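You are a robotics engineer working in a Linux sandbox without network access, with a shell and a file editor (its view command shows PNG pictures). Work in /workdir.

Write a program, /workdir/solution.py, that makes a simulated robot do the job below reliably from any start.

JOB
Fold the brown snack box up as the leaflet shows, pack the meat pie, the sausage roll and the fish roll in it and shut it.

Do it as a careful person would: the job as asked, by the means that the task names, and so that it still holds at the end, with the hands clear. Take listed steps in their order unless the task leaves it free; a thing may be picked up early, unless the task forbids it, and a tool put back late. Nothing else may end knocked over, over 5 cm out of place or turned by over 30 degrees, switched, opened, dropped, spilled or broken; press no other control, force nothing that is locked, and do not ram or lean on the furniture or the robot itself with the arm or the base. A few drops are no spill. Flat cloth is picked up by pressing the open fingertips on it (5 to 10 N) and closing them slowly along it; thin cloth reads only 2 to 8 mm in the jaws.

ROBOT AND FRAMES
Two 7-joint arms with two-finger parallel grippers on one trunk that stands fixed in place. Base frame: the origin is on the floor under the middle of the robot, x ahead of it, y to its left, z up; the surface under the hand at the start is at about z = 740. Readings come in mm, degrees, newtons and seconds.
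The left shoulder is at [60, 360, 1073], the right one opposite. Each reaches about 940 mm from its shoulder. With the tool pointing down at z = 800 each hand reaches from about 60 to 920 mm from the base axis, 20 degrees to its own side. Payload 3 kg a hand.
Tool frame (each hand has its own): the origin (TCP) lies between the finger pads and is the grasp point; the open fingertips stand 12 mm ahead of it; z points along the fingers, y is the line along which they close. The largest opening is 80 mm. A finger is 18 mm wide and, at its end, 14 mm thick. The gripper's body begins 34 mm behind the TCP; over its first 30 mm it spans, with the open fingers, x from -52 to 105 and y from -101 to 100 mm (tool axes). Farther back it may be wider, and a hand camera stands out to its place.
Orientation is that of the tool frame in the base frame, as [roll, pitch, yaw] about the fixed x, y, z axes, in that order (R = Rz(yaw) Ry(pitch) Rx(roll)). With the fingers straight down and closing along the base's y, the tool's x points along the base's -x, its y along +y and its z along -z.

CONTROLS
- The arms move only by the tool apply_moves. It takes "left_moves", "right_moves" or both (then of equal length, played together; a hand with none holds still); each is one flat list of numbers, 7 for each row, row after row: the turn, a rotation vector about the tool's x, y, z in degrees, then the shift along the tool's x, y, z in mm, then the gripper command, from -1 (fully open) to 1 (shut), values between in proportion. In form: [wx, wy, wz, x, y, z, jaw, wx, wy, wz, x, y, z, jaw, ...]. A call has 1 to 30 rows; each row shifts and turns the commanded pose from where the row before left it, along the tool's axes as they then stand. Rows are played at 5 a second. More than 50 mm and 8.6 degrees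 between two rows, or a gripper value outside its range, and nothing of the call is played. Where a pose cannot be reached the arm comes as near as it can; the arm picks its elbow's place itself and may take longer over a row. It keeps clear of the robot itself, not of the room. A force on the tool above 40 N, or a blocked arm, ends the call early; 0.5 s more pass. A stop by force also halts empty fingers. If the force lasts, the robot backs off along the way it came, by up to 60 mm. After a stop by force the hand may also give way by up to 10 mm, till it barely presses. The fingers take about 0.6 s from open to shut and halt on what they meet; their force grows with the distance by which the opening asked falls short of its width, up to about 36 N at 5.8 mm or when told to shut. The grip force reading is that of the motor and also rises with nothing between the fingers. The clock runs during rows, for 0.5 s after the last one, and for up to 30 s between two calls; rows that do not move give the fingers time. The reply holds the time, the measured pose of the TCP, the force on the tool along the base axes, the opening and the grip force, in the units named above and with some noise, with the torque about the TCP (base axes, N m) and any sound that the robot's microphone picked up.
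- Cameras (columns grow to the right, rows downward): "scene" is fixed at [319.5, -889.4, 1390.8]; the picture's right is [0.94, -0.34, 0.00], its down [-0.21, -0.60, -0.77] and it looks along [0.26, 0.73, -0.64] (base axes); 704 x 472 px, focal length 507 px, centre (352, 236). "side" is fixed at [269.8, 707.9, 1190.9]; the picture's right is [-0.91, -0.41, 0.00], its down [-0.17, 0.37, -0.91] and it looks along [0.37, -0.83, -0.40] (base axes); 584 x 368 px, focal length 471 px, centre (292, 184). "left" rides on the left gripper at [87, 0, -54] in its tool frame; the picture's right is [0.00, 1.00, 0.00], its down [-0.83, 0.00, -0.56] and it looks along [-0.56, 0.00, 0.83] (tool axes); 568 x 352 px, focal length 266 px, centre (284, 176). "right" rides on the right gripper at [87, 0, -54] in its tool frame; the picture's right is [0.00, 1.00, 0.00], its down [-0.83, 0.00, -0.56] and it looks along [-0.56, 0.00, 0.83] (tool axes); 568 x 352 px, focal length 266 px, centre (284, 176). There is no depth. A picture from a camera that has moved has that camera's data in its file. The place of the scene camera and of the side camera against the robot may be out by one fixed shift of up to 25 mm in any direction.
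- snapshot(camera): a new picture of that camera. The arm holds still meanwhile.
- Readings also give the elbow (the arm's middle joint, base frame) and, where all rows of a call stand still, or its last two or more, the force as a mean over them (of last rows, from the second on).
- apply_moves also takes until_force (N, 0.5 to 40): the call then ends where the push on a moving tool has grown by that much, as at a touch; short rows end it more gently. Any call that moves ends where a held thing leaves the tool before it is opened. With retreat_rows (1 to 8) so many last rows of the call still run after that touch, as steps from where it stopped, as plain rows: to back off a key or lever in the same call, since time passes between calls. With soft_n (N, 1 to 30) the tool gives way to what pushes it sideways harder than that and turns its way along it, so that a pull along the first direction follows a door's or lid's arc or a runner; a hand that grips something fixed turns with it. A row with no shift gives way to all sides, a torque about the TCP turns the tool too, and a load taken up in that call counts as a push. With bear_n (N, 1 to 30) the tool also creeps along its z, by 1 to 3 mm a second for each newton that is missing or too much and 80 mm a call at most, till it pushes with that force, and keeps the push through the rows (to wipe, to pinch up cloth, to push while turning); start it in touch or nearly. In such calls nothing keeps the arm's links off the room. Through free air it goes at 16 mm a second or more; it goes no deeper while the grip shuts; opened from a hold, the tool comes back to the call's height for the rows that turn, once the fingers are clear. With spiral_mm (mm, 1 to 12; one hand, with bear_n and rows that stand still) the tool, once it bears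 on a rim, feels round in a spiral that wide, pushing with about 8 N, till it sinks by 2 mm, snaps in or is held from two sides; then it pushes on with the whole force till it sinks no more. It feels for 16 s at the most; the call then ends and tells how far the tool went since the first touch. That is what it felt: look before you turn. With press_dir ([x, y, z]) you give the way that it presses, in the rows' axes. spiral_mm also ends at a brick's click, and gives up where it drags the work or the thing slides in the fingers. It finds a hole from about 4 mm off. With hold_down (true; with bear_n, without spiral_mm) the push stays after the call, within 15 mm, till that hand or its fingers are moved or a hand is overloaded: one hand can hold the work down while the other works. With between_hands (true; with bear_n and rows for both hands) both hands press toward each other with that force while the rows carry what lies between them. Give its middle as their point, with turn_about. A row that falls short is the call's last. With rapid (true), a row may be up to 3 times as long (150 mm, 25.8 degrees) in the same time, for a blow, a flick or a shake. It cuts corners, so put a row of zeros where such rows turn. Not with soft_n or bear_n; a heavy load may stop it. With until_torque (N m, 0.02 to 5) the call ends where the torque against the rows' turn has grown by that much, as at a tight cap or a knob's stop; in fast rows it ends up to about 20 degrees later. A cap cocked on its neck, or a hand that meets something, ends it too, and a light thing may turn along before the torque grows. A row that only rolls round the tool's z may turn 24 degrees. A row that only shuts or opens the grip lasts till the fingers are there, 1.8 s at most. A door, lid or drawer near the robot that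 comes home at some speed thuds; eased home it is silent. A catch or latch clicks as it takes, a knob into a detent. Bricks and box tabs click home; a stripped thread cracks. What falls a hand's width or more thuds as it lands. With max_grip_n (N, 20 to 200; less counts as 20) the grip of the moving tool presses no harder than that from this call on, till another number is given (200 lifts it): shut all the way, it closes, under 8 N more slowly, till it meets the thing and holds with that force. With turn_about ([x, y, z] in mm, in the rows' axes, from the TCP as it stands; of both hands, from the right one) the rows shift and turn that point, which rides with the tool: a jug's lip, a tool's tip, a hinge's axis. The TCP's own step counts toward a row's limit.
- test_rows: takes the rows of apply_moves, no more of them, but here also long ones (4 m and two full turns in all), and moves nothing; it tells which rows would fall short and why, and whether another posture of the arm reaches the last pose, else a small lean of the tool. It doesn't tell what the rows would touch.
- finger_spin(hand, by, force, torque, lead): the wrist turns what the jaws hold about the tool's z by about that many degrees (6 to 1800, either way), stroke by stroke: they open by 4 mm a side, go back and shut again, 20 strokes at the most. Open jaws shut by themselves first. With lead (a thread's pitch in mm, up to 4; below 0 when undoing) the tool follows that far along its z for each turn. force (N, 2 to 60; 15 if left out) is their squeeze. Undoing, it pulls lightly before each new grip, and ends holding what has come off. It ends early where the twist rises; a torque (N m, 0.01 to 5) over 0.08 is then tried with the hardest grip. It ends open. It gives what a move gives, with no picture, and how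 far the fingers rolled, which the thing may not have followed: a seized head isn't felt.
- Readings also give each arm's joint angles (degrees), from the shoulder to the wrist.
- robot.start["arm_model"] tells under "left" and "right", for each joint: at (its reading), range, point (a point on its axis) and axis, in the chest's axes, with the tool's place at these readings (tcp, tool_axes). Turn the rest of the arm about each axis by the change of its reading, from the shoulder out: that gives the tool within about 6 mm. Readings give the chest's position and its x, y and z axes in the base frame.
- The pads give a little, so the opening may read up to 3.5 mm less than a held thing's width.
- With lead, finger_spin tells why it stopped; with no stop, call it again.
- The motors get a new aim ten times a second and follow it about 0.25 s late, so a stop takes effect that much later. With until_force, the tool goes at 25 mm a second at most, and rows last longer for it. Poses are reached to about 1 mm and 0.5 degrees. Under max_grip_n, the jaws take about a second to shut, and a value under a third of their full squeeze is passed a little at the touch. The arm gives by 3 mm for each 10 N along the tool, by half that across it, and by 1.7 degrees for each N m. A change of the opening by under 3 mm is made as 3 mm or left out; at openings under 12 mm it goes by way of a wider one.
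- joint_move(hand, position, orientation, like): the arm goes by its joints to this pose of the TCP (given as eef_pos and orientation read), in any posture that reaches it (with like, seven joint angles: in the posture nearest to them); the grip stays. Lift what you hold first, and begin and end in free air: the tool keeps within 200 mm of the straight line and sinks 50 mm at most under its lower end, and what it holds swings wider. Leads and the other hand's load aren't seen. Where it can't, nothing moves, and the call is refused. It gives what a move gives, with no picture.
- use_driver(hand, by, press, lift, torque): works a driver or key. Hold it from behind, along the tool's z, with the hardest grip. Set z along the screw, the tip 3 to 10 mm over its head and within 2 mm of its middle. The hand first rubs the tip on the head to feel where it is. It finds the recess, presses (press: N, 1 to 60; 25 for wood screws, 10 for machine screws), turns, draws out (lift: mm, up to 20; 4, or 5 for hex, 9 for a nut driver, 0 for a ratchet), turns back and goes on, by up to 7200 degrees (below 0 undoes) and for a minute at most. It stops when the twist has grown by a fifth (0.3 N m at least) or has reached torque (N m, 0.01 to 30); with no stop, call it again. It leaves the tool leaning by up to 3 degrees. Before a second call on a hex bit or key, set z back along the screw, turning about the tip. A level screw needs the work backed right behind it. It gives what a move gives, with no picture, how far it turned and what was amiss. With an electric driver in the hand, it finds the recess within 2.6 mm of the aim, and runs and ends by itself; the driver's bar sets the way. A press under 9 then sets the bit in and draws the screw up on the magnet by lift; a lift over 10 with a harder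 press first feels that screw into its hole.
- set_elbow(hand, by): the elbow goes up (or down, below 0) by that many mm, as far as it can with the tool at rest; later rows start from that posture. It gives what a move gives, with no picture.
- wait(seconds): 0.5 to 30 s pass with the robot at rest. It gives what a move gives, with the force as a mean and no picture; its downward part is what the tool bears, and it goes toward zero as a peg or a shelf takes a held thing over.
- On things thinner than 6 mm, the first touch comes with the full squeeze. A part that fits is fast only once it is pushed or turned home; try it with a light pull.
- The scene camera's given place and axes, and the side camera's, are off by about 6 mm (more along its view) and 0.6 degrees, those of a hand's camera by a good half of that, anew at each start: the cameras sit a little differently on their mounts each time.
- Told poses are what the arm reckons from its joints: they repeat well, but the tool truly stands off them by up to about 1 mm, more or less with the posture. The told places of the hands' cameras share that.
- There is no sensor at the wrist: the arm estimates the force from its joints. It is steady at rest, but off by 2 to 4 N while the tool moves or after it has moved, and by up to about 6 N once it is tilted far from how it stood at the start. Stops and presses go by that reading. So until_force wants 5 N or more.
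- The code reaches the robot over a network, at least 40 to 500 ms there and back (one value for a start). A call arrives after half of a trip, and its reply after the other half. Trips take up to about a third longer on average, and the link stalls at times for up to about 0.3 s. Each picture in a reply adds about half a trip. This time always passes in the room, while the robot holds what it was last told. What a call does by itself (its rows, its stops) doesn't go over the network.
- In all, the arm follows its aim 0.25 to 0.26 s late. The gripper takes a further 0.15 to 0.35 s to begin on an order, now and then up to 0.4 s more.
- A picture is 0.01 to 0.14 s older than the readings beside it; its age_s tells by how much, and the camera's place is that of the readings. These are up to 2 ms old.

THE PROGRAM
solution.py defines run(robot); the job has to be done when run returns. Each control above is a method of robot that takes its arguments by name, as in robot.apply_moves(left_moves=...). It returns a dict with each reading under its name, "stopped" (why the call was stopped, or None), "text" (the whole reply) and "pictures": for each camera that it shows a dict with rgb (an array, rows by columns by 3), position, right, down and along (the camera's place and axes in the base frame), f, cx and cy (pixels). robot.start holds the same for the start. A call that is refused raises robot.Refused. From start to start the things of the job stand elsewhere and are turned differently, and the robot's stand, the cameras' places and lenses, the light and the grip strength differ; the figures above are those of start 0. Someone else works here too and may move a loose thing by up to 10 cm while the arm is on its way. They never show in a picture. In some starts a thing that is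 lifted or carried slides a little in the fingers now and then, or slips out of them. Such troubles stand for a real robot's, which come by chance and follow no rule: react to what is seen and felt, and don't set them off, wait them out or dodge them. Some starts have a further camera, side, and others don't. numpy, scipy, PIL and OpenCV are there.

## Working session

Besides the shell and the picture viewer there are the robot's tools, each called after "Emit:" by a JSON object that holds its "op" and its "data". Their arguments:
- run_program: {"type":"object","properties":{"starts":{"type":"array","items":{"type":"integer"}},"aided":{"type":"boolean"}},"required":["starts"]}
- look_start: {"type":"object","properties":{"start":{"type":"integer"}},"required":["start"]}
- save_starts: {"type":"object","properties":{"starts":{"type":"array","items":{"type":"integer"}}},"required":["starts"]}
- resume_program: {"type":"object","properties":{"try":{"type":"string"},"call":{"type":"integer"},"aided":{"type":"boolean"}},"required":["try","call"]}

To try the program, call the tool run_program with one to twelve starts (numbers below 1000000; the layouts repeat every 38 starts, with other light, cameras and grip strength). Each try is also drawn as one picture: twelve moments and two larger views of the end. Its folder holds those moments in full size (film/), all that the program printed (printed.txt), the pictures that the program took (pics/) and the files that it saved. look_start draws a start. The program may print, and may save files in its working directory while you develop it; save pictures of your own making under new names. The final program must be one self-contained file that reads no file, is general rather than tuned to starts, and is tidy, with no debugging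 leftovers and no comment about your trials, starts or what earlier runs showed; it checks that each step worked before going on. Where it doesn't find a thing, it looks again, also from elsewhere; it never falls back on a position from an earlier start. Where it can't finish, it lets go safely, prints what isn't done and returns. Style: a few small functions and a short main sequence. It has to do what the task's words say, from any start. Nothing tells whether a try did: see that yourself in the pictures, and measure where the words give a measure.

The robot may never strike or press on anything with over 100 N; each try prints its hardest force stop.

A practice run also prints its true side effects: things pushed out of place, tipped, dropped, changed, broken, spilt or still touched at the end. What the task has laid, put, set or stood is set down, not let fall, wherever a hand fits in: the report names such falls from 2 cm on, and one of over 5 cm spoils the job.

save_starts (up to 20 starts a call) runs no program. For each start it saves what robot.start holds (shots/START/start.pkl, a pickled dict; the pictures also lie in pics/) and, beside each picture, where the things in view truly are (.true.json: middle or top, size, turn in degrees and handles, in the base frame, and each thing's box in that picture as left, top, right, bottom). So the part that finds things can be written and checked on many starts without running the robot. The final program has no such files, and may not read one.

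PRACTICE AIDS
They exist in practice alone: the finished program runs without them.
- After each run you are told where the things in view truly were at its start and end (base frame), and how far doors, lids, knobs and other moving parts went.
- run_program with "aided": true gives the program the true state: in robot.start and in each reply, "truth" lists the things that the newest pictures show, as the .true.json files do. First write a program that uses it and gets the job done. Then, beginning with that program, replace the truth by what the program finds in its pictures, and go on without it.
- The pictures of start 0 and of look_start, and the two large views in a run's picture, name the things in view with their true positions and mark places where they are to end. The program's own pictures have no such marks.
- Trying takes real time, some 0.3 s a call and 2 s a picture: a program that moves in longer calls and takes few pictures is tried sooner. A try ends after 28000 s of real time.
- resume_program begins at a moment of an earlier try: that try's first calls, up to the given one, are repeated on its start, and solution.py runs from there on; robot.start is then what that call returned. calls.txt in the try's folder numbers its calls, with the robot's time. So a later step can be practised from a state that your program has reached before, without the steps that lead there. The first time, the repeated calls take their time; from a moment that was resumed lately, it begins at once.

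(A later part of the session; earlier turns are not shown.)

Emit:
{"op": "resume_program", "data": {"try": "030_start18", "call": 51, "aided": true}}

```text
start 18: the program ran to its end; ended at 262 s after 113 calls; force stops 0; side effects: none; picture: runs/033_start18/film.png
truly, at the start (base frame, mm): brown snack box middle [546.0, -108.0, 741.0], turned 180.0 degrees; meat pie middle [449.0, 214.0, 753.0], turned 61.0 degrees; brown snack box inside top [546.0, -110.0, 743.0], turned 180.0 degrees; sausage roll middle [597.0, 192.0, 753.0], turned 77.0 degrees; fish roll middle [654.0, 291.0, 752.0], turned 3.0 degrees; brown snack box right side middle [428.0, -107.0, 741.0], turned to 0.0 degrees (shut 90.0, open 0.0); brown snack box front wall middle [547.0, 15.0, 741.0], turned to -0.0 degrees (shut 90.0, open 0.0); brown snack box right front ear middle [429.0, 15.0, 741.0], turned to -0.0 degrees (shut 90.0, open 0.0); brown snack box back wall middle [545.0, -231.0, 741.0], turned to -0.0 degrees (shut 90.0, open 0.0); brown snack box inner wall middle [547.0, 75.0, 741.0], turned to -0.0 degrees (shut 90.0, open 0.0); brown snack box wall top middle [547.0, 45.0, 741.0], turned to -0.0 degrees (shut 90.0, open 0.0); brown snack box left side middle [664.0, -109.0, 741.0], turned to 0.0 degrees (shut 90.0, open 0.0); brown snack box right back ear middle [427.0, -230.0, 741.0], turned to 0.0 degrees (shut 90.0, open 0.0); brown snack box left front ear middle [665.0, 14.0, 741.0], turned to -0.0 degrees (shut 90.0, open 0.0); brown snack box left back ear middle [663.0, -231.0, 741.0], turned to 0.0 degrees (shut 90.0, open 0.0); brown snack box lid middle [544.0, -349.0, 741.0], turned to 0.0 degrees (shut 90.0, open 0.0)
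truly, at the end (base frame, mm): brown snack box middle [490.0, -112.0, 742.0], turned -179.0 degrees; meat pie middle [449.0, 214.0, 753.0], turned 61.0 degrees; brown snack box inside top [490.0, -114.0, 743.0], turned -179.0 degrees; sausage roll middle [597.0, 192.0, 753.0], turned 77.0 degrees; fish roll middle [654.0, 291.0, 752.0], turned 3.0 degrees; brown snack box right front ear middle [424.0, -16.0, 770.0], turned to 81.2 degrees (shut 90.0, open 0.0); brown snack box left front ear middle [553.0, -12.0, 770.0], turned to 79.8 degrees (shut 90.0, open 0.0); brown snack box front wall middle [488.0, 11.0, 742.0], turned to 0.1 degrees (shut 90.0, open 0.0); brown snack box back wall middle [493.0, -235.0, 742.0], turned to -0.1 degrees (shut 90.0, open 0.0); brown snack box inner wall middle [487.0, 59.0, 763.0], turned to 54.4 degrees (shut 90.0, open 0.0); brown snack box left back ear middle [557.0, -209.0, 770.0], turned to 79.9 degrees (shut 90.0, open 0.0); brown snack box right back ear middle [428.0, -211.0, 770.0], turned to 81.1 degrees (shut 90.0, open 0.0); brown snack box wall top middle [487.0, 41.0, 742.0], turned to -0.2 degrees (shut 90.0, open 0.0); brown snack box lid middle [495.0, -353.0, 741.0], turned to 0.0 degrees (shut 90.0, open 0.0); brown snack box right side middle [398.0, -114.0, 768.0], turned to 87.0 degrees (shut 90.0, open 0.0); brown snack box left side middle [584.0, -110.0, 768.0], turned to 85.8 degrees (shut 90.0, open 0.0)
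truly, parts that move: brown snack box right side turns from 90 (shut) to 0 (open) degrees: 0 at the start, 0 to 90.6 on the way, 87 at the end; brown snack box front wall turns from 90 (shut) to 0 (open) degrees: -0 at the start, -3.3 to 11.7 on the way, 0.1 at the end; brown snack box right front ear turns from 90 (shut) to 0 (open) degrees: -0 at the start, -19 to 143.9 on the way, 81.2 at the end; brown snack box back wall turns from 90 (shut) to 0 (open) degrees: -0 at the start, -2.8 to 2.9 on the way, -0.1 at the end; brown snack box inner wall turns from 90 (shut) to 0 (open) degrees: -0 at the start, -0 to 90.5 on the way, 54.4 at the end; brown snack box wall top turns from 90 (shut) to 0 (open) degrees: -0 at the start, -5.1 to 12.4 on the way, -0.2 at the end; brown snack box left side turns from 90 (shut) to 0 (open) degrees: 0 at the start, 0 to 91.2 on the way, 85.8 at the end; brown snack box right back ear turns from 90 (shut) to 0 (open) degrees: 0 at the start, -19 to 144.3 on the way, 81.1 at the end
 lbe=80 rs=88 iw=35 llw=1 ls=86 [490.0, -60.0, 863.0] -179.0 48
frame [ 489.8 -112.1] 1.2
[221] creased iw=12 wt=-1 rbe=81 rs=87 lfe=80 rfe=81 lbe=80 ls=86 llw=1 [490.0, -112.0, 742.0] -179.0 0
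[235] a iw=75 wt=11 rbe=81 rs=87 lfe=80 rfe=81 lbe=80 ls=86 llw=1 [490.0, -112.0, 741.0] -179.0 0
[234.6]  L p[ -0.1 173.2  45.5] e[-0.1  0.3  1.4] F[ 1.8  4.9 -0.3] op 0.0 20.5 R p[   0.6 -169.7    3.4] e[0.6 0.3 7.9] F[-4.3 -2.1 22.5] op 0.0 20.8
[237] (142, 65, 10, 15) iw=90 wt=12 rbe=81 fw=12 rs=87 lfe=80 rfe=81 bw=3 lbe=80 ls=86 llw=1 [490.0, -112.0, 747.0] -179.0 3
[236.7]  L p[ -0.4 156.1  63.6] e[-0.4 -0.2  1.1] F[ 2.5  4.5 -1.7] op 14.5 0.1
[239] (113, 74, 15, 28) iw=54 rbe=81 rs=87 lfe=80 rfe=81 lbe=80 ls=86 llw=1 [490.0, -112.0, 742.0] -179.0 0
[238.9]  L p[ -0.6 132.1  69.4] e[-0.6 -1.2  0.8] F[ 2.1  2.  -0.7] op 28.6 0.2
[241] (86, 72, 20, 34) iw=54 rbe=81 rs=87 lfe=80 rfe=81 lbe=80 ls=86 llw=1 [490.0, -112.0, 742.0] -179.0 0
[241.3]  L p[ -0.8 107.7  64.3] e[-0.8 -0.9  0.5] F[2.5 2.  0.4] op 34.5 0.0
[244] (64, 62, 20, 36) iw=54 rbe=81 rs=87 lfe=80 rfe=81 lbe=80 ls=86 llw=1 [490.0, -112.0, 742.0] -179.0 0
[243.5]  L p[-1.2 86.3 53.7] e[-1.2 -1.2  0.3] F[ 1.7  1.4 -0.2] op 34.5 0.0
[245] (60, 48, 15, 34) iw=54 rbe=81 rs=87 lfe=80 rfe=81 lbe=80 ls=86 llw=1 [490.0, -112.0, 742.0] -179.0 0
[245.3]  L p[-1.1 82.  42.2] e[-1.1 -1.1  0.4] F[ 0.9 -0.2  0.2] op 34.5 0.1
[247] (60, 32, 8, 32) iw=54 rbe=81 rs=87 lfe=80 rfe=81 lbe=80 ls=86 llw=1 [490.0, -112.0, 742.0] -179.0 0
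[247.0]  L p[-0.7 82.5 29.9] e[-0.7 -0.3  1.1] F[1.  0.4 0. ] op 31.5 0.0
[249] (62, 18, 0, 30) iw=54 rbe=81 rs=87 lfe=80 rfe=81 lbe=80 ls=86 llw=1 [490.0, -112.0, 742.0] -179.0 0
[248.7]  L p[-0.5 83.6 18.8] e[-0.5 -0.4  0.8] F[ 0.8 -0.9 -0.4] op 31.5 0.2
[251] (71.5, 18, 0, 20) iw=54 rbe=81 rs=87 lfe=80 rfe=81 lbe=80 ls=86 llw=1 [490.0, -112.0, 742.0] -179.0 0
[250.6]  L p[-1.  87.2 18.2] e[-1.  -1.3  0.2] F[ 0.5 -1.4 -0.3] op 20.6 0.1
[252] (81.5, 18, 0, 10) iw=54 rbe=81 rs=87 lfe=80 rfe=81 lbe=80 ls=86 llw=1 [490.0, -112.0, 742.0] -179.0 0
[252.0]  L p[-1.  92.6 18.5] e[-1.  -0.9  0.5] F[ 0.8 -1.1 -0.3] op 10.5 0.0
[254] (87, 18, 0, 0) iw=54 rbe=81 rs=87 lfe=80 rfe=81 lbe=80 ls=86 llw=1 [490.0, -112.0, 742.0] -179.0 0
[253.6]  L p[-1.4 92.8 18.8] e[-1.4 -1.2  0.8] F[ 0.8 -0.9 -0.8] op 0.0 18.2
[255.6]  L p[-1.4 92.8 18.8] e[-1.4 -1.2  0.8] F[ 0.8 -0.8 -0.8] op 0.0 17.6
frame [ 490.2 -112.1] 1.2
[261] end rfe=81 lfe=80 iw=54 lbe=80 rbe=81 rs=87 ls=86 llw=1 [490.0, -112.0, 742.0] -179.0 0
```

```bash
cd /workdir; ls; ls dev runs; cat dev/lib0.py
```

```text
dev
pics
runs
shots
solution.py
start0
dev:
e1.py
e10.py
e11.py
e12.py
e13.py
e2.py
e3.py
e4.py
e5.py
e6.py
e7.py
e8.py
e9.py
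edge.py
handprof.py
l002.png
l004.png
l007.png
l009.png
l011.png
l014.png
l016.png
l018.png
l021.png
lay.py
lib0.py
lib1.py
lib2.py
m_a.png
m_b.png
m_c.png
mont.py
o014.png
o016.png
o018.png
o021.png
ortho.py
summ.py
t.png
t2.png

runs:
003_start0
004_start0
005_start0
006_start0
007_start0
008_start0
009_start0
010_start0
011_start0
012_start5
013_start5
014_start0
015_start18
016_start18
017_start18
018_start18
019_start18
020_start18
021_start18
022_start18
023_start18
024_start18
025_start18
026_start18
027_start18
028_start18
029_start18
030_start18
031_start18
032_start18
033_start18
import numpy as np, pickle, time
from scipy.spatial.transform import Rotation as Rot
np.set_printoptions(precision=1, suppress=True, linewidth=170)
DOWN = np.diag([-1., 1, -1])
CAM = np.array([87., 0, -54])
HANDS = ('left', 'right')
def rot(axis, deg):
    a = np.eye(3)['xyz'.index(axis)] if isinstance(axis, str) else np.array(axis, float)/np.linalg.norm(axis)
    return Rot.from_rotvec(a*np.radians(deg)).as_matrix()
def jaw(mm): return float(np.clip(1-mm/40, -1, 1))
def cs(d): return np.cos(np.radians(d)), np.sin(np.radians(d))
class Bot:
    """poses are given in the box frame: (R, tip position, opening)"""
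    def __init__(s, robot):
        s.robot = robot; s.r = robot.start
        s.open = {h: (0 if s.r[h+'_opening']<6 else round(s.r[h+'_opening'])) for h in HANDS}
        s.cmd = {h: s.meas(h) for h in HANDS}
        s.F = (np.eye(3), np.zeros(3)); s.T = {}; s.verbose = False; s.strict = True
    def frame(s, x, y, th): s.F = (rot('z', th), np.array([x, y, 740.]))
    def meas(s, h):
        return Rot.from_euler('xyz', s.r[h+'_orientation'], degrees=True).as_matrix(), np.array(s.r[h+'_eef_pos'], float)
    def local(s, R, p): return s.F[0].T @ R, s.F[0].T @ (p + 12*R[:,2] - s.F[1])
    def pose(s, h): return s.local(*s.cmd[h])
    def world(s, R, p):
        R = s.F[0] @ R
        return R, s.F[0] @ np.array(p, float) + s.F[1] - 12*R[:,2]
    def plan(s, ways, step, turn):
        cur = dict(s.cmd); op = dict(s.open); out = []
        for i in range(max(len(w) for w in ways.values())):
            seg = {}; n = 1
            for h, way in ways.items():
                w_ = way[min(i, len(way)-1)]
                R1, p1 = s.world(w_[0], w_[1]); R0, p0 = cur[h]
                w = Rot.from_matrix(R0.T @ R1).as_rotvec()
                n = int(max(n, np.ceil(np.linalg.norm(p1-p0)/step-1e-6), np.ceil(np.degrees(np.linalg.norm(w))/turn-1e-6)))
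                seg[h] = (R0, p0, w, p1, w_[2] if len(w_) > 2 else op[h]); cur[h] = (R1, p1); op[h] = seg[h][4]
            for k in range(1, n+1):
                out.append({h: (R0 @ Rot.from_rotvec(w*k/n).as_matrix(), p0+(p1-p0)*k/n, o) for h, (R0, p0, w, p1, o) in seg.items()})
        return out
    def rows(s, chunk):
        args = {}
        for h in chunk[0]:
            R0, p0 = s.cmd[h]; rows = []
            for c in chunk:
                R, p, o = c[h]
                rows += list(Rot.from_matrix(R0.T @ R).as_rotvec(degrees=True)) + list(R0.T @ (p-p0)) + [jaw(o)]
                R0, p0 = R, p
            args[h+'_moves'] = [float(v) for v in rows]
        return args
    def log(s, hs, tag=''):
        r = s.r
        extra = [l for l in r['text'].split('\n') if not l.startswith(('clock','left_','right_','chest','stops so')) and 'joints allow' not in l]
        o = f"[{r['clock']:.1f}] {tag}"
        for h in hs:
            p = s.local(*s.meas(h))[1]
            o += f" {h[0].upper()} p{p} e{p-s.pose(h)[1]} F{s.F[0].T@np.array(r[h+'_force'])} op {r[h+'_opening']} {r[h+'_finger_force']}"
        print(o, *extra)
    def go(s, left=None, right=None, step=40, turn=8, tag='', **kw):
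        ways = {h: ([w] if isinstance(w, tuple) else w) for h, w in (('left', left), ('right', right)) if w is not None}
        plan = s.plan(ways, step, turn)
        for i in range(0, len(plan), 30):
            chunk = plan[i:i+30]
            s.r = s.robot.apply_moves(**s.rows(chunk), **kw)
            t = s.r['text']; bad = False
            for h in ways:
                s.cmd[h] = chunk[-1][h][:2]; s.open[h] = chunk[-1][h][2]
            if s.r['stopped'] or 'hand out of reach' in t or 'bear_n' in kw or 'soft_n' in kw or 'now the measured' in t:
                s.cmd = {h: s.meas(h) for h in HANDS}; bad = True
            if bad: break
        if bad or s.verbose or 'heard' in t or 'click' in t: s.log(ways, tag)
        if bad and s.strict: raise SystemExit
        return s.r
    def test(s, left=None, right=None):
        ways = {h: ([w] if isinstance(w, tuple) else w) for h, w in (('left', left), ('right', right)) if w is not None}
        r = s.robot.test_rows(**s.rows(s.plan(ways, 1e4, 1e4)))
        print('TEST', r['text'])
    def still(s, h, n=3, op=None, **kw):
        R, p = s.pose(h)
        return s.go(**{h: [(R, p, s.open[h] if op is None else op)]*n}, **kw)
    def truth(s, *cams):
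        T = {}
        for c in cams or ('scene',):
            for t in s.robot.snapshot(camera=c).get('truth', []): T[t['name'].replace('brown snack box ', '')] = t
        s.T.update(T)
        print('    T', {''.join(w[0] for w in k.split()): t['now'] for k, t in T.items() if 'now' in t and abs(t['now']) > 0.6}, [T['brown snack box'][k] for k in ('centre','yaw','tilt')] if 'brown snack box' in T else None)
        return T
    def reframe(s):
        T = s.T; c = np.array(T['brown snack box']['centre'][:2]); s.frame(c[0], c[1], T['brown snack box']['yaw']-180)
def tool(yaw=0, rx=0, ry=0): return rot('x', rx) @ rot('y', ry) @ rot('z', yaw) @ DOWN
def trueframe(b, T=None):
    T = T or {t['name'].replace('brown snack box ', ''): t for t in b.robot.start['truth']}
    c = np.array(T['brown snack box']['centre'][:2], float)
    ref = {'lid': (0,-241.3), 'back wall': (0,-123.3), 'front wall': (0,123.4), 'right side': (-118.1,0), 'left side': (118.1,0), 'lid flap': (0,-354.6), 'inner wall': (0,182.6)}
    piv = {'back wall': (0,-96.5), 'front wall': (0,96.5), 'right side': (-91.5,0), 'left side': (91.5,0)}
    A = [(0,0)]; B = [c]
    for k, v in piv.items():
        if k in T: A.append(v); B.append(T[k]['pivot'][:2])
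    if 'lid' in T and abs(T['lid']['now'])<3 and abs(T.get('back wall',{'now':0})['now'])<3: A.append(ref['lid']); B.append(T['lid']['centre'][:2])
    A = np.array(A, float); B = np.array(B, float); a = A-A.mean(0); bb = B-B.mean(0)
    th = np.degrees(np.arctan2((a[:,0]*bb[:,1]-a[:,1]*bb[:,0]).sum(), (a*bb).sum())) if len(A) > 2 else (T['brown snack box']['yaw'])%360-180
    o = B.mean(0) - rot('z', th)[:2,:2] @ A.mean(0)
    b.frame(o[0], o[1], th); print('frame', o, round(th,1))
class Crease:
    """frame on a crease: X points out over the flat panel, Z up"""
    def __init__(s, x, y, psi): s.o = np.array([x, y, 0.]); s.Q = rot('z', psi); s.psi = psi
    def at(s, yaw, lean, p, *g):
        # yaw in the box frame; lean>0 tips the tool's top outward
        return (s.Q @ rot('y', lean) @ s.Q.T @ tool(yaw), s.o + s.Q @ np.array(p, float), *g)
def pinch(b, h, C, yaw, L, t0, a, tmax=27, press=7):
    def P(tau, g, xin, z=2.7):
        c, s_ = cs(tau); k = g/2+10
        return C.at(yaw, -tau, [xin + k*c, 0, z + k*s_], g)
    g0 = min(80, L + a - 10 + 7)
    b.go(**{h: P(t0, g0, -a, 20)})
    b.go(**{h: P(t0, g0, -a, 6)}, step=5)
    b.go(**{h: P(t0, g0, -a, 2.7-press)}, step=0.8)
    R, p = b.pose(h)
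    g1 = L + a - 10 - 4
    b.go(**{h: [(R, p, g) for g in np.repeat(np.linspace(g0, g1, 4)[1:], 2)]})
    x1 = -a + (g0-g1)/2
    way = []
    for t in np.arange(3, tmax+1, 3):
        c, s_ = cs(t); d = a*(1-c) + L - np.sqrt(L*L-(a*s_)**2)
        g = g1 - 3*np.ceil(d/3-0.2)
        way.append(P(t, g, x1, 2.7-press))
    b.go(**{h: way}); b.truth(h)
    R, p = b.pose(h)
    b.go(**{h: [(R, p+[0,0,15])]}, step=3)
    b.go(**{h: P(0, g0, -a, 60)})
```

```bash
cd /workdir; cat dev/lib1.py dev/lib2.py dev/e12.py
```

```text
class Edge:
    """a crease with its frame: X out over the flat panel, Y along the crease, Z up"""
    def __init__(s, x, y, psi, yaw, L):
        s.o = np.array([x, y, 0.]); s.Q = rot('z', psi); s.yaw = yaw; s.L = L
    def put(s, x, z, lean=0, roll=0, psi=0, side=0, g=0, y=0, lead=9):
        R = rot('y', lean) @ rot('x', roll) @ rot('z', psi); k = side*(g/2+7)
        p = np.array([x, y+k, z]) - R @ np.array([-lead, k, 0])
        return s.Q @ R @ s.Q.T @ tool(s.yaw), s.o + s.Q @ p, g
    def on(s, phi, lean, bite, **kw):
        """finger side against the panel at angle phi, the tip corner `bite` below its edge"""
        c, sn = cs(phi); e = np.array([s.L*c + 1.35*sn, 1.35 + s.L*sn - 1.35*c])
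        a, b_ = cs(max(phi, 90-lean))
        return s.put(e[0]-bite*a, e[1]-bite*b_, lean, **kw)
def hold(b, h, R, x, y, press=9, g=0):
    b.go(**{h: [(R, [x, y, 70], g), (R, [x, y, 8], g)]})
    b.go(**{h: (R, [x, y, 4.5-press], g)}, step=0.8)
def walk(b, h, E, g=40, bite=3, show=True):
    L = E.L
    b.go(**{h: [E.put(L+6, 50, 0, -1, 4, 1, g), E.put(L+6, 4, 0, -1, 4, 1, g)]})
    b.go(**{h: [E.put(L+4, -1.5, 0, -1, 4, 1, g), E.put(L-bite, -1.5, 0, -1, 4, 1, g)]}, step=0.8)
    b.go(**{h: E.put(L-bite, 7, 0, 7, 4, 1, g)}, step=2)
    if show: b.truth(h)
    b.go(**{h: E.put(L-bite-0.5, 0.5, 0, 7, -4, -1, g)}, step=2, turn=3)
    if show: b.truth(h)
def look(b, *cams):
    for c in cams:
        for t in b.robot.snapshot(camera=c).get('truth', []):
            b.T[t['name'].replace('brown snack box ', '')] = t
def ang(b, name, cam):
    look(b, cam); return b.T[name]['now']
def show(b, tag, *cams):
    look(b, *cams); B = b.T['brown snack box']
    print(f"[{b.r['clock']:.0f}]", tag, ' '.join(f"{''.join(w[0] for w in k.split())}={t['now']:.0f}" for k, t in b.T.items() if 'now' in t and abs(t['now']) > 1), B['centre'], B['yaw'], B['tilt'])
def refresh(b):
    b.T = {}; look(b, 'scene', 'side', 'left', 'right'); trueframe(b, b.T)
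def pry(b, h, E, bite=7, top=45, lean=-3):
    L = E.L
    b.go(**{h: [E.put(L+4, 30, lean, lead=14), E.put(L+4, 3, lean, lead=14)]})
    b.go(**{h: E.put(L+4, -1.5, lean, lead=14)}, step=0.8)
    z = b.local(*b.meas(h))[1][2] - b.pose(h)[1][2] - 1.5
    b.go(**{h: [E.put(L+4, z-0.3, lean, lead=14), E.put(L-bite, z-0.3, lean, lead=14)]}, step=0.8)
    b.go(**{h: [E.put((L-bite)*cs(a)[0], z+(L-bite)*cs(a)[1], lean, lead=14) for a in np.arange(3, top+1, 3)]}, step=3)
    b.log([h]); show(b, 'pried', h)
    b.go(**{h: [E.put((L-2)*cs(a)[0], z+(L-2)*cs(a)[1], lean, lead=14) for a in np.arange(top-8, 20, -8)]+[E.put(L+12, 25, lean, lead=14), E.put(L+20, 60, lean, lead=14)]}, step=8)
def sweep(b, h, E, top):
    b.go(**{h: [E.put(E.L+15, 50, 25), E.put(E.L+12, 9, 25)]})
    b.go(**{h: [E.on(a, 25, 7 if a < 30 else 10) for a in list(range(15, top, 5))+[top]]}, step=5)
    b.log([h]); show(b, 'swept', h)
    b.go(**{h: [E.on(a, 25, 10) for a in range(top-8, top-50, -8)]+[E.put(30, 90, 25)]}, step=12)
    show(b, 'rest', h)
def lift(b, h, dz=70):
    R, p = b.pose(h); b.go(**{h: [(R, p+[0, 0, 10]), (R, p+[0, 0, dz])]}, step=20)
def ear(b, h, sx, sy, yaw, top=118):
    """vertical hinge at (91.5 sx, 93.2 sy)"""
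    def P(a, r=42, z=22, off=14):
        c, s_ = cs(a); d = np.array([-sx*s_, sy*c]); n = np.array([sx*c, sy*s_])
        p = np.array([91.5*sx, 93.2*sy]) + r*d + off*n
        return (tool(yaw), [p[0], p[1], z], 0)
    b.go(**{h: [P(0, z=90, off=30), P(0, off=30)]})
    b.go(**{h: [P(a) for a in list(range(0, top, 8))+[top]]}, step=8)
    show(b, 'ear', h)
    b.go(**{h: [P(a) for a in range(top-12, top-50, -12)]+[P(top-50, z=90)]}, step=20)
def about(w, o, axis, deg, share=1.0):
    R, p, g = w; o = np.array(o, float)
    return rot(axis, deg*share) @ R, o + rot(axis, deg) @ (np.array(p, float)-o), g
def drag(b, h, x, y, th, at=(0, -40), press=3):
    R = tool(0)
    b.go(**{h: [(R, [*at, 60], 80), (R, [*at, 8], 80)]})
    b.go(**{h: (R, [*at, 3.5-press], 80)}, step=0.8); b.log([h], 'pressed')
    b.frame(x, y, th)
    b.go(**{h: (R, [*at, 3.5-press], 80)}, step=5, turn=2); b.log([h], 'dragged')
    lift(b, h)
def sweep2(b, h, E, start, top, dwell=20, floor=10):
    def P(a, bite=10):
        R, p, g = E.on(a, 25, bite); p[2] = max(p[2], floor-3.8); return R, p, g
    R, p, g = P(start); out = E.Q @ [22, 0, 0]
    b.go(**{h: [(R, p+out+[0, 0, 50], 0), (R, p+out, 0)]})
    b.go(**{h: [P(a) for a in list(range(start, 125, 5))+list(range(125, top, 3))+[top]]}, step=5)
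    b.still(h, dwell)
    b.log(HANDS); show(b, 'swept', h)
    b.go(**{h: [E.on(a, 25, 10) for a in range(top-8, 70, -8)]+[E.put(35, 90, 25)]}, step=12)
    show(b, 'rest', h)
def tip(b, h, R, x, y, o, axis, deg, share=1.0, z=32):
    b.go(**{h: [(R, [x, y, 85], 36), (R, [x, y, z], 36)]})
    b.go(**{h: [(R, [x, y, z], 0)]*5})
    w = (R, [x, y, z], 0); n = int(abs(deg)//3)
    way = [about(w, o, axis, deg*k/n, share) for k in range(n+1)]
    b.go(**{h: way+[way[-1]]*15}); b.log(HANDS); show(b, 'tipped', 'scene', h)
    b.go(**{h: way[::-1]+[(R, [x, y, z], 36)]*4+[(R, [x, y, 90], 36)]})
def ear2(b, h, sx, sy, yaw, top=140, dwell=15):
    def P(a, r=40, z=14, off=11):
        c, s_ = cs(a); d = np.array([-sx*s_, sy*c]); n = np.array([sx*c, sy*s_])
        p = np.array([91.5*sx, 93.2*sy]) + r*d + off*n
        return (tool(yaw), [p[0], p[1], z], 0)
    b.go(**{h: [P(0, z=80, off=45), P(0, off=45)]})
    b.go(**{h: [P(a) for a in list(range(-16, top, 8))+[top]]}, step=8)
    b.still(h, dwell); b.log([h]); show(b, 'ear', h)
    b.go(**{h: [P(a) for a in range(top-12, 65, -12)]+[P(65, z=80)]}, step=20)
    show(b, 'rest', h)
def ok(b, left=None, right=None):
    import re
    ways = {h: ([w] if isinstance(w, tuple) else w) for h, w in (('left', left), ('right', right)) if w is not None}
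    t = b.robot.test_rows(**b.rows(b.plan(ways, 1e4, 1e4)))['text']
    m = re.findall(r'(other arm|itself|joint|reach)[^;]*?; short by ([\d.]+)', t)
    return 'ok' if 'short' not in t else (m[:2] or t[:200])
def push(b, h, x, y, th):
    R = tool(0)
    b.go(right=[(R, [165, -76, 60], 80), (R, [165, -76, 5], 80)])
    b.go(right=(R, [165, -76, -1], 80), step=0.8)
    z = b.local(*b.meas(h))[1][2]+0.3
    b.go(right=[(R, [165, -76, z], 80), (R, [153.7, -76, z], 80)], step=6)
    b.frame(x, y, th)
    b.go(right=[(R, [153.7, -76, z], 80), (R, [160, -76, z+5], 80)], step=10)
    lift(b, h, 60)

def swing(b, h, R, p, yaw, g=None, out=20):
    Rw, pw = b.world(R, p); s = 1 if h == 'right' else -1
    az = np.degrees(np.arctan2(s*pw[1]+360, pw[0]-60)); th = np.degrees(np.arctan2(b.F[0][1, 0], b.F[0][0, 0]))
    like = [az-out, 25, out, 115, -10, 70, az-s*(yaw+th)]
    t0 = b.r['clock']
    b.r = b.robot.joint_move(hand=h, position=[float(v) for v in pw], orientation=[float(v) for v in Rot.from_matrix(Rw).as_euler('xyz', degrees=True)], like=[float(v) for v in like])
    b.cmd = {k: b.meas(k) for k in HANDS}
    print(f"swing {h} {b.r['clock']-t0:.1f}s", np.array(b.r[h+'_joint angles']), b.r[h+'_elbow'], b.meas(h)[1]-pw, b.r['text'].split('\n')[0][:150])

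def ear3(b, h, sx, sy, yaw, a0=-16, top=143, r=41, z=29):
    o = (91.5*sx, 93.2*sy, 0)
    def P(a, g, z=z): return tool(yaw+sx*sy*(a*0.88+4)), about((tool(yaw), [o[0], o[1]+sy*r, z], g), o, 'z', a*sx*sy)[1], g
    b.go(**{h: [P(a0, 40, 85), P(a0, 40)]})
    b.go(**{h: [P(a0, 0)]*4+[P(a, 0) for a in np.linspace(a0, top, 21)[1:]]})
    b.still(h, 15); b.log(HANDS); show(b, 'ear', h, 'scene')
    b.go(**{h: [P(a, 0) for a in np.linspace(top, 85, 9)[1:]]+[P(85, 24)]*3+[P(85, 24, 85)]})
    show(b, 'rest', h, 'scene')

def side(yaw, y, z, lean, g=0, corner=9, x=0):
    """closed fingers, long axis along X; (y, z) is the tip corner on the -y (corner=9) or +y (corner=-9) side; lean>0: top toward +y"""
    R = rot('x', -lean); return R @ tool(yaw), np.array([x, y, z]) + R @ [0, corner, 0], g

def fork(yaw, y, z, lean, g, x=0):
    """long axis along Y; (y, z) is the middle of the -y finger's tip; lean>0: top toward +y"""
    R = rot('x', -lean); return R @ tool(yaw), np.array([x, y, z]) + R @ [0, g/2+7, 0], g
def ears(b):
    swing(b, 'left', tool(-90), [0, 185, 140], -90)
    b.go(right=(tool(90), [100, -140, 100], 40))
    hold(b, 'left', tool(-90), 0, 185, press=7)
    for sx in (1, -1): ear3(b, 'right', sx, -1, 90, top=156, r=45, z=25)
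    lift(b, 'left', 100); refresh(b)
    b.go(right=[(tool(90), [0, -180, 100], 0)])
    hold(b, 'right', tool(90), 0, -180, press=7)
    for sx in (1, -1): ear3(b, 'left', sx, 1, -90, top=156, r=45, z=25)
    lift(b, 'right', 100); refresh(b); show(b, 'end')
def crease_inner(b):
    RP = tool(-90, rx=-15)
    b.go(left=[(tool(-100), [-40, 170, 110], 0), (RP, [0, 180, 100], 0)], right=(tool(90), [-94, -62, 100], 36))
    hold(b, 'left', RP, 0, 172, press=3)
    tip(b, 'right', tool(90), -93.5, -62, (0, 156.3, 1.35), 'x', -50, 0.25, z=35)
    lift(b, 'left'); refresh(b); show(b, 'creased')
def roll(b):
    b.go(left=[fork(0, 235, 70, 5, 0)], right=(tool(90), [0, -170, 100], 0))
    hold(b, 'right', tool(90), 0, -170, press=9)
    b.go(left=[fork(0, 225, 5, 5, 0)])
    b.go(left=[fork(0, 156.3+53*cs(a)[0]+5, max(5, 53*cs(a)[1]-8), 5, 0) for a in range(15, 90, 5)], step=5); show(b, 'a', 'scene', 'left'); b.log(HANDS)
    for p in ((142, 65, 10, 15), (113, 74, 15, 28), (86, 72, 20, 34), (64, 62, 20, 36), (60, 48, 15, 34), (60, 32, 8, 32), (62, 18, 0, 30), (71.5, 18, 0, 20), (81.5, 18, 0, 10), (87, 18, 0, 0)):
        b.go(left=[fork(0, *p)], step=4); show(b, str(p), 'scene', 'left'); b.log(['left'])
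    b.still('left', 5); b.log(['left'])
    b.still('left', 4, op=30); lift(b, 'left', 80)
    lift(b, 'right', 100); refresh(b); show(b, 'end')
def run(robot):
    b = Bot(robot); refresh(b)
    ears(b); crease_inner(b); roll(b)
```

```bash
cd /workdir; cat dev/e13.py; cat runs/033_start18/printed.txt | cut -c1-220; grep -n "" runs/033_start18/calls.txt | cut -c1-110 | sed -n 140,230p
```

```text
def run(robot):
    b = Bot(robot); b.frame(497.6, -110.8, 2)
    def pr():
        for h in HANDS: print(h, b.r[h+'_joint angles'], b.r[h+'_elbow'], b.r[h+'_eef_pos'], b.r[h+'_orientation'])
    pr()
    for by in (-30, -50):
        b.r = robot.set_elbow(hand='right', by=by); print(b.r['text'][-300:]); pr(); robot.snapshot(camera='scene'); robot.snapshot(camera='side')
frame [ 496.6 -111.8] 1.3
swing left 3.7s [-18.8  18.5  51.4 132.9 -24.4  37.6 -37.8] [221.9, 347.1, 1356.1] [-0.1  0.7 -0.4] clock: 110.8
[129.8]  L p[  0.6 184.2   3.1] e[ 0.6 -0.8  5.6] F[-1.   3.8 14.8] op 0.0 17.8 R p[ 73.6 -54.3  25.9] e[ 0.4 -2.2  0.9] F[-0.3 -4.2  1.7] op 2.7 25.9
[130] ear ls=91 rs=86 lbe=143 rfe=-19 lfe=-14 rbe=-19 llw=1 [504.0, -111.0, 742.0] -177.0 0
[134] rest ls=86 rs=86 lbe=80 rfe=-19 lfe=-14 rbe=-19 llw=1 [498.0, -111.0, 742.0] -178.0 0
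[146.7]  L p[  0.7 184.1   3.3] e[ 0.7 -0.9  5.8] F[-0.9  2.8 14.2] op 0.0 18.0 R p[-72.2 -52.7  25.9] e[ 1.  -0.6  0.9] F[1.9 0.4 1.9] op 2.7 26.1
[147] ear ls=86 rs=90 lbe=80 rfe=-19 lfe=-14 rbe=144 llw=1 [491.0, -111.0, 741.0] 179.0 0
[151] rest ls=86 rs=87 lbe=80 rfe=-19 lfe=-14 rbe=81 llw=1 [495.0, -111.0, 742.0] -180.0 0
frame [ 494.5 -110.6] 0.2
[172.1]  L p[72.9 54.3 25. ] e[-0.3  2.3  0. ] F[-1.6  7.8  0.9] op 2.7 26.1 R p[   2.  -182.1    3.4] e[ 2.  -2.1  5.9] F[-0.9 -7.1 17.1] op 0.0 20.9
[172] ear rbe=81 lbe=80 rs=87 rfe=-19 lfe=143 ls=89 llw=1 [501.0, -113.0, 742.0] 179.0 0
[176] rest rbe=81 lbe=80 rs=87 rfe=-19 lfe=80 ls=86 llw=1 [495.0, -112.0, 742.0] -180.0 0
[188.7]  L p[-72.4  51.5  25.8] e[ 0.8 -0.6  0.8] F[4.4 1.4 2.4] op 2.7 26.3 R p[   2.6 -181.2    3.4] e[ 2.6 -1.2  5.9] F[ 0.2 -4.9 16.8] op 0.0 20.4
[189] ear rbe=81 lbe=80 rs=90 rfe=144 lfe=80 ls=86 llw=1 [489.0, -112.0, 741.0] -178.0 0
[193] rest rbe=81 lbe=80 rs=87 rfe=81 lfe=80 ls=86 llw=1 [492.0, -113.0, 742.0] -178.0 0
frame [ 491.8 -112.3] 1.7
[195] end rfe=81 lfe=80 rbe=81 lbe=80 rs=87 llw=1 ls=86 [492.0, -112.0, 742.0] -178.0 0
[213.2]  L p[  0.1 169.8   7.5] e[ 0.1 -2.2  6. ] F[-2.2  1.  14.1] op 0.0 21.0 R p[-93.6  41.1 189.9] e[-0.1 -0.6 -0.3] F[ 3.4  1.9 -7.8] op 2.7 26.5
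[213] tipped rfe=81 fw=-3 wt=12 bw=-3 lfe=80 rbe=81 lbe=80 rs=88 iw=35 llw=1 ls=86 [490.0, -60.0, 863.0] -179.0 48
frame [ 489.8 -112.1] 1.2
[221] creased iw=12 wt=-1 rbe=81 rs=87 lfe=80 rfe=81 lbe=80 ls=86 llw=1 [490.0, -112.0, 742.0] -179.0 0
[235] a iw=75 wt=11 rbe=81 rs=87 lfe=80 rfe=81 lbe=80 ls=86 llw=1 [490.0, -112.0, 741.0] -179.0 0
[234.6]  L p[ -0.1 173.2  45.5] e[-0.1  0.3  1.4] F[ 1.8  4.9 -0.3] op 0.0 20.5 R p[   0.6 -169.7    3.4] e[0.6 0.3 7.9] F[-4.3 -2.1 22.5] op 0.0 20.8
[237] (142, 65, 10, 15) iw=90 wt=12 rbe=81 fw=12 rs=87 lfe=80 rfe=81 bw=3 lbe=80 ls=86 llw=1 [490.0, -112.0, 747.0] -179.0 3
[236.7]  L p[ -0.4 156.1  63.6] e[-0.4 -0.2  1.1] F[ 2.5  4.5 -1.7] op 14.5 0.1
[239] (113, 74, 15, 28) iw=54 rbe=81 rs=87 lfe=80 rfe=81 lbe=80 ls=86 llw=1 [490.0, -112.0, 742.0] -179.0 0
[238.9]  L p[ -0.6 132.1  69.4] e[-0.6 -1.2  0.8] F[ 2.1  2.  -0.7] op 28.6 0.2
[241] (86, 72, 20, 34) iw=54 rbe=81 rs=87 lfe=80 rfe=81 lbe=80 ls=86 llw=1 [490.0, -112.0, 742.0] -179.0 0
[241.3]  L p[ -0.8 107.7  64.3] e[-0.8 -0.9  0.5] F[2.5 2.  0.4] op 34.5 0.0
[244] (64, 62, 20, 36) iw=54 rbe=81 rs=87 lfe=80 rfe=81 lbe=80 ls=86 llw=1 [490.0, -112.0, 742.0] -179.0 0
[243.5]  L p[-1.2 86.3 53.7] e[-1.2 -1.2  0.3] F[ 1.7  1.4 -0.2] op 34.5 0.0
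[245] (60, 48, 15, 34) iw=54 rbe=81 rs=87 lfe=80 rfe=81 lbe=80 ls=86 llw=1 [490.0, -112.0, 742.0] -179.0 0
[245.3]  L p[-1.1 82.  42.2] e[-1.1 -1.1  0.4] F[ 0.9 -0.2  0.2] op 34.5 0.1
[247] (60, 32, 8, 32) iw=54 rbe=81 rs=87 lfe=80 rfe=81 lbe=80 ls=86 llw=1 [490.0, -112.0, 742.0] -179.0 0
[247.0]  L p[-0.7 82.5 29.9] e[-0.7 -0.3  1.1] F[1.  0.4 0. ] op 31.5 0.0
[249] (62, 18, 0, 30) iw=54 rbe=81 rs=87 lfe=80 rfe=81 lbe=80 ls=86 llw=1 [490.0, -112.0, 742.0] -179.0 0
[248.7]  L p[-0.5 83.6 18.8] e[-0.5 -0.4  0.8] F[ 0.8 -0.9 -0.4] op 31.5 0.2
[251] (71.5, 18, 0, 20) iw=54 rbe=81 rs=87 lfe=80 rfe=81 lbe=80 ls=86 llw=1 [490.0, -112.0, 742.0] -179.0 0
[250.6]  L p[-1.  87.2 18.2] e[-1.  -1.3  0.2] F[ 0.5 -1.4 -0.3] op 20.6 0.1
[252] (81.5, 18, 0, 10) iw=54 rbe=81 rs=87 lfe=80 rfe=81 lbe=80 ls=86 llw=1 [490.0, -112.0, 742.0] -179.0 0
[252.0]  L p[-1.  92.6 18.5] e[-1.  -0.9  0.5] F[ 0.8 -1.1 -0.3] op 10.5 0.0
[254] (87, 18, 0, 0) iw=54 rbe=81 rs=87 lfe=80 rfe=81 lbe=80 ls=86 llw=1 [490.0, -112.0, 742.0] -179.0 0
[253.6]  L p[-1.4 92.8 18.8] e[-1.4 -1.2  0.8] F[ 0.8 -0.9 -0.8] op 0.0 18.2
[255.6]  L p[-1.4 92.8 18.8] e[-1.4 -1.2  0.8] F[ 0.8 -0.8 -0.8] op 0.0 17.6
frame [ 490.2 -112.1] 1.2
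[261] end rfe=81 lfe=80 iw=54 lbe=80 rbe=81 rs=87 ls=86 llw=1 [490.0, -112.0, 742.0] -179.0 0
140:140 245.4 s snapshot
141:141 245.5 s snapshot
142:142 247.0 s apply_moves
143:143 247.3 s snapshot
144:144 247.4 s snapshot
145:145 248.7 s apply_moves
146:146 248.8 s snapshot
147:147 249.0 s snapshot
148:148 250.6 s apply_moves
149:149 250.8 s snapshot
150:150 250.9 s snapshot
151:151 252.0 s apply_moves
152:152 252.1 s snapshot
153:153 252.3 s snapshot
154:154 253.6 s apply_moves
155:155 253.7 s snapshot
156:156 253.8 s snapshot
157:157 255.6 s apply_moves
158:158 257.4 s apply_moves
159:159 259.0 s apply_moves
160:160 260.8 s apply_moves
161:161 260.9 s snapshot
162:162 261.1 s snapshot
163:163 261.3 s snapshot
164:164 261.5 s snapshot
```

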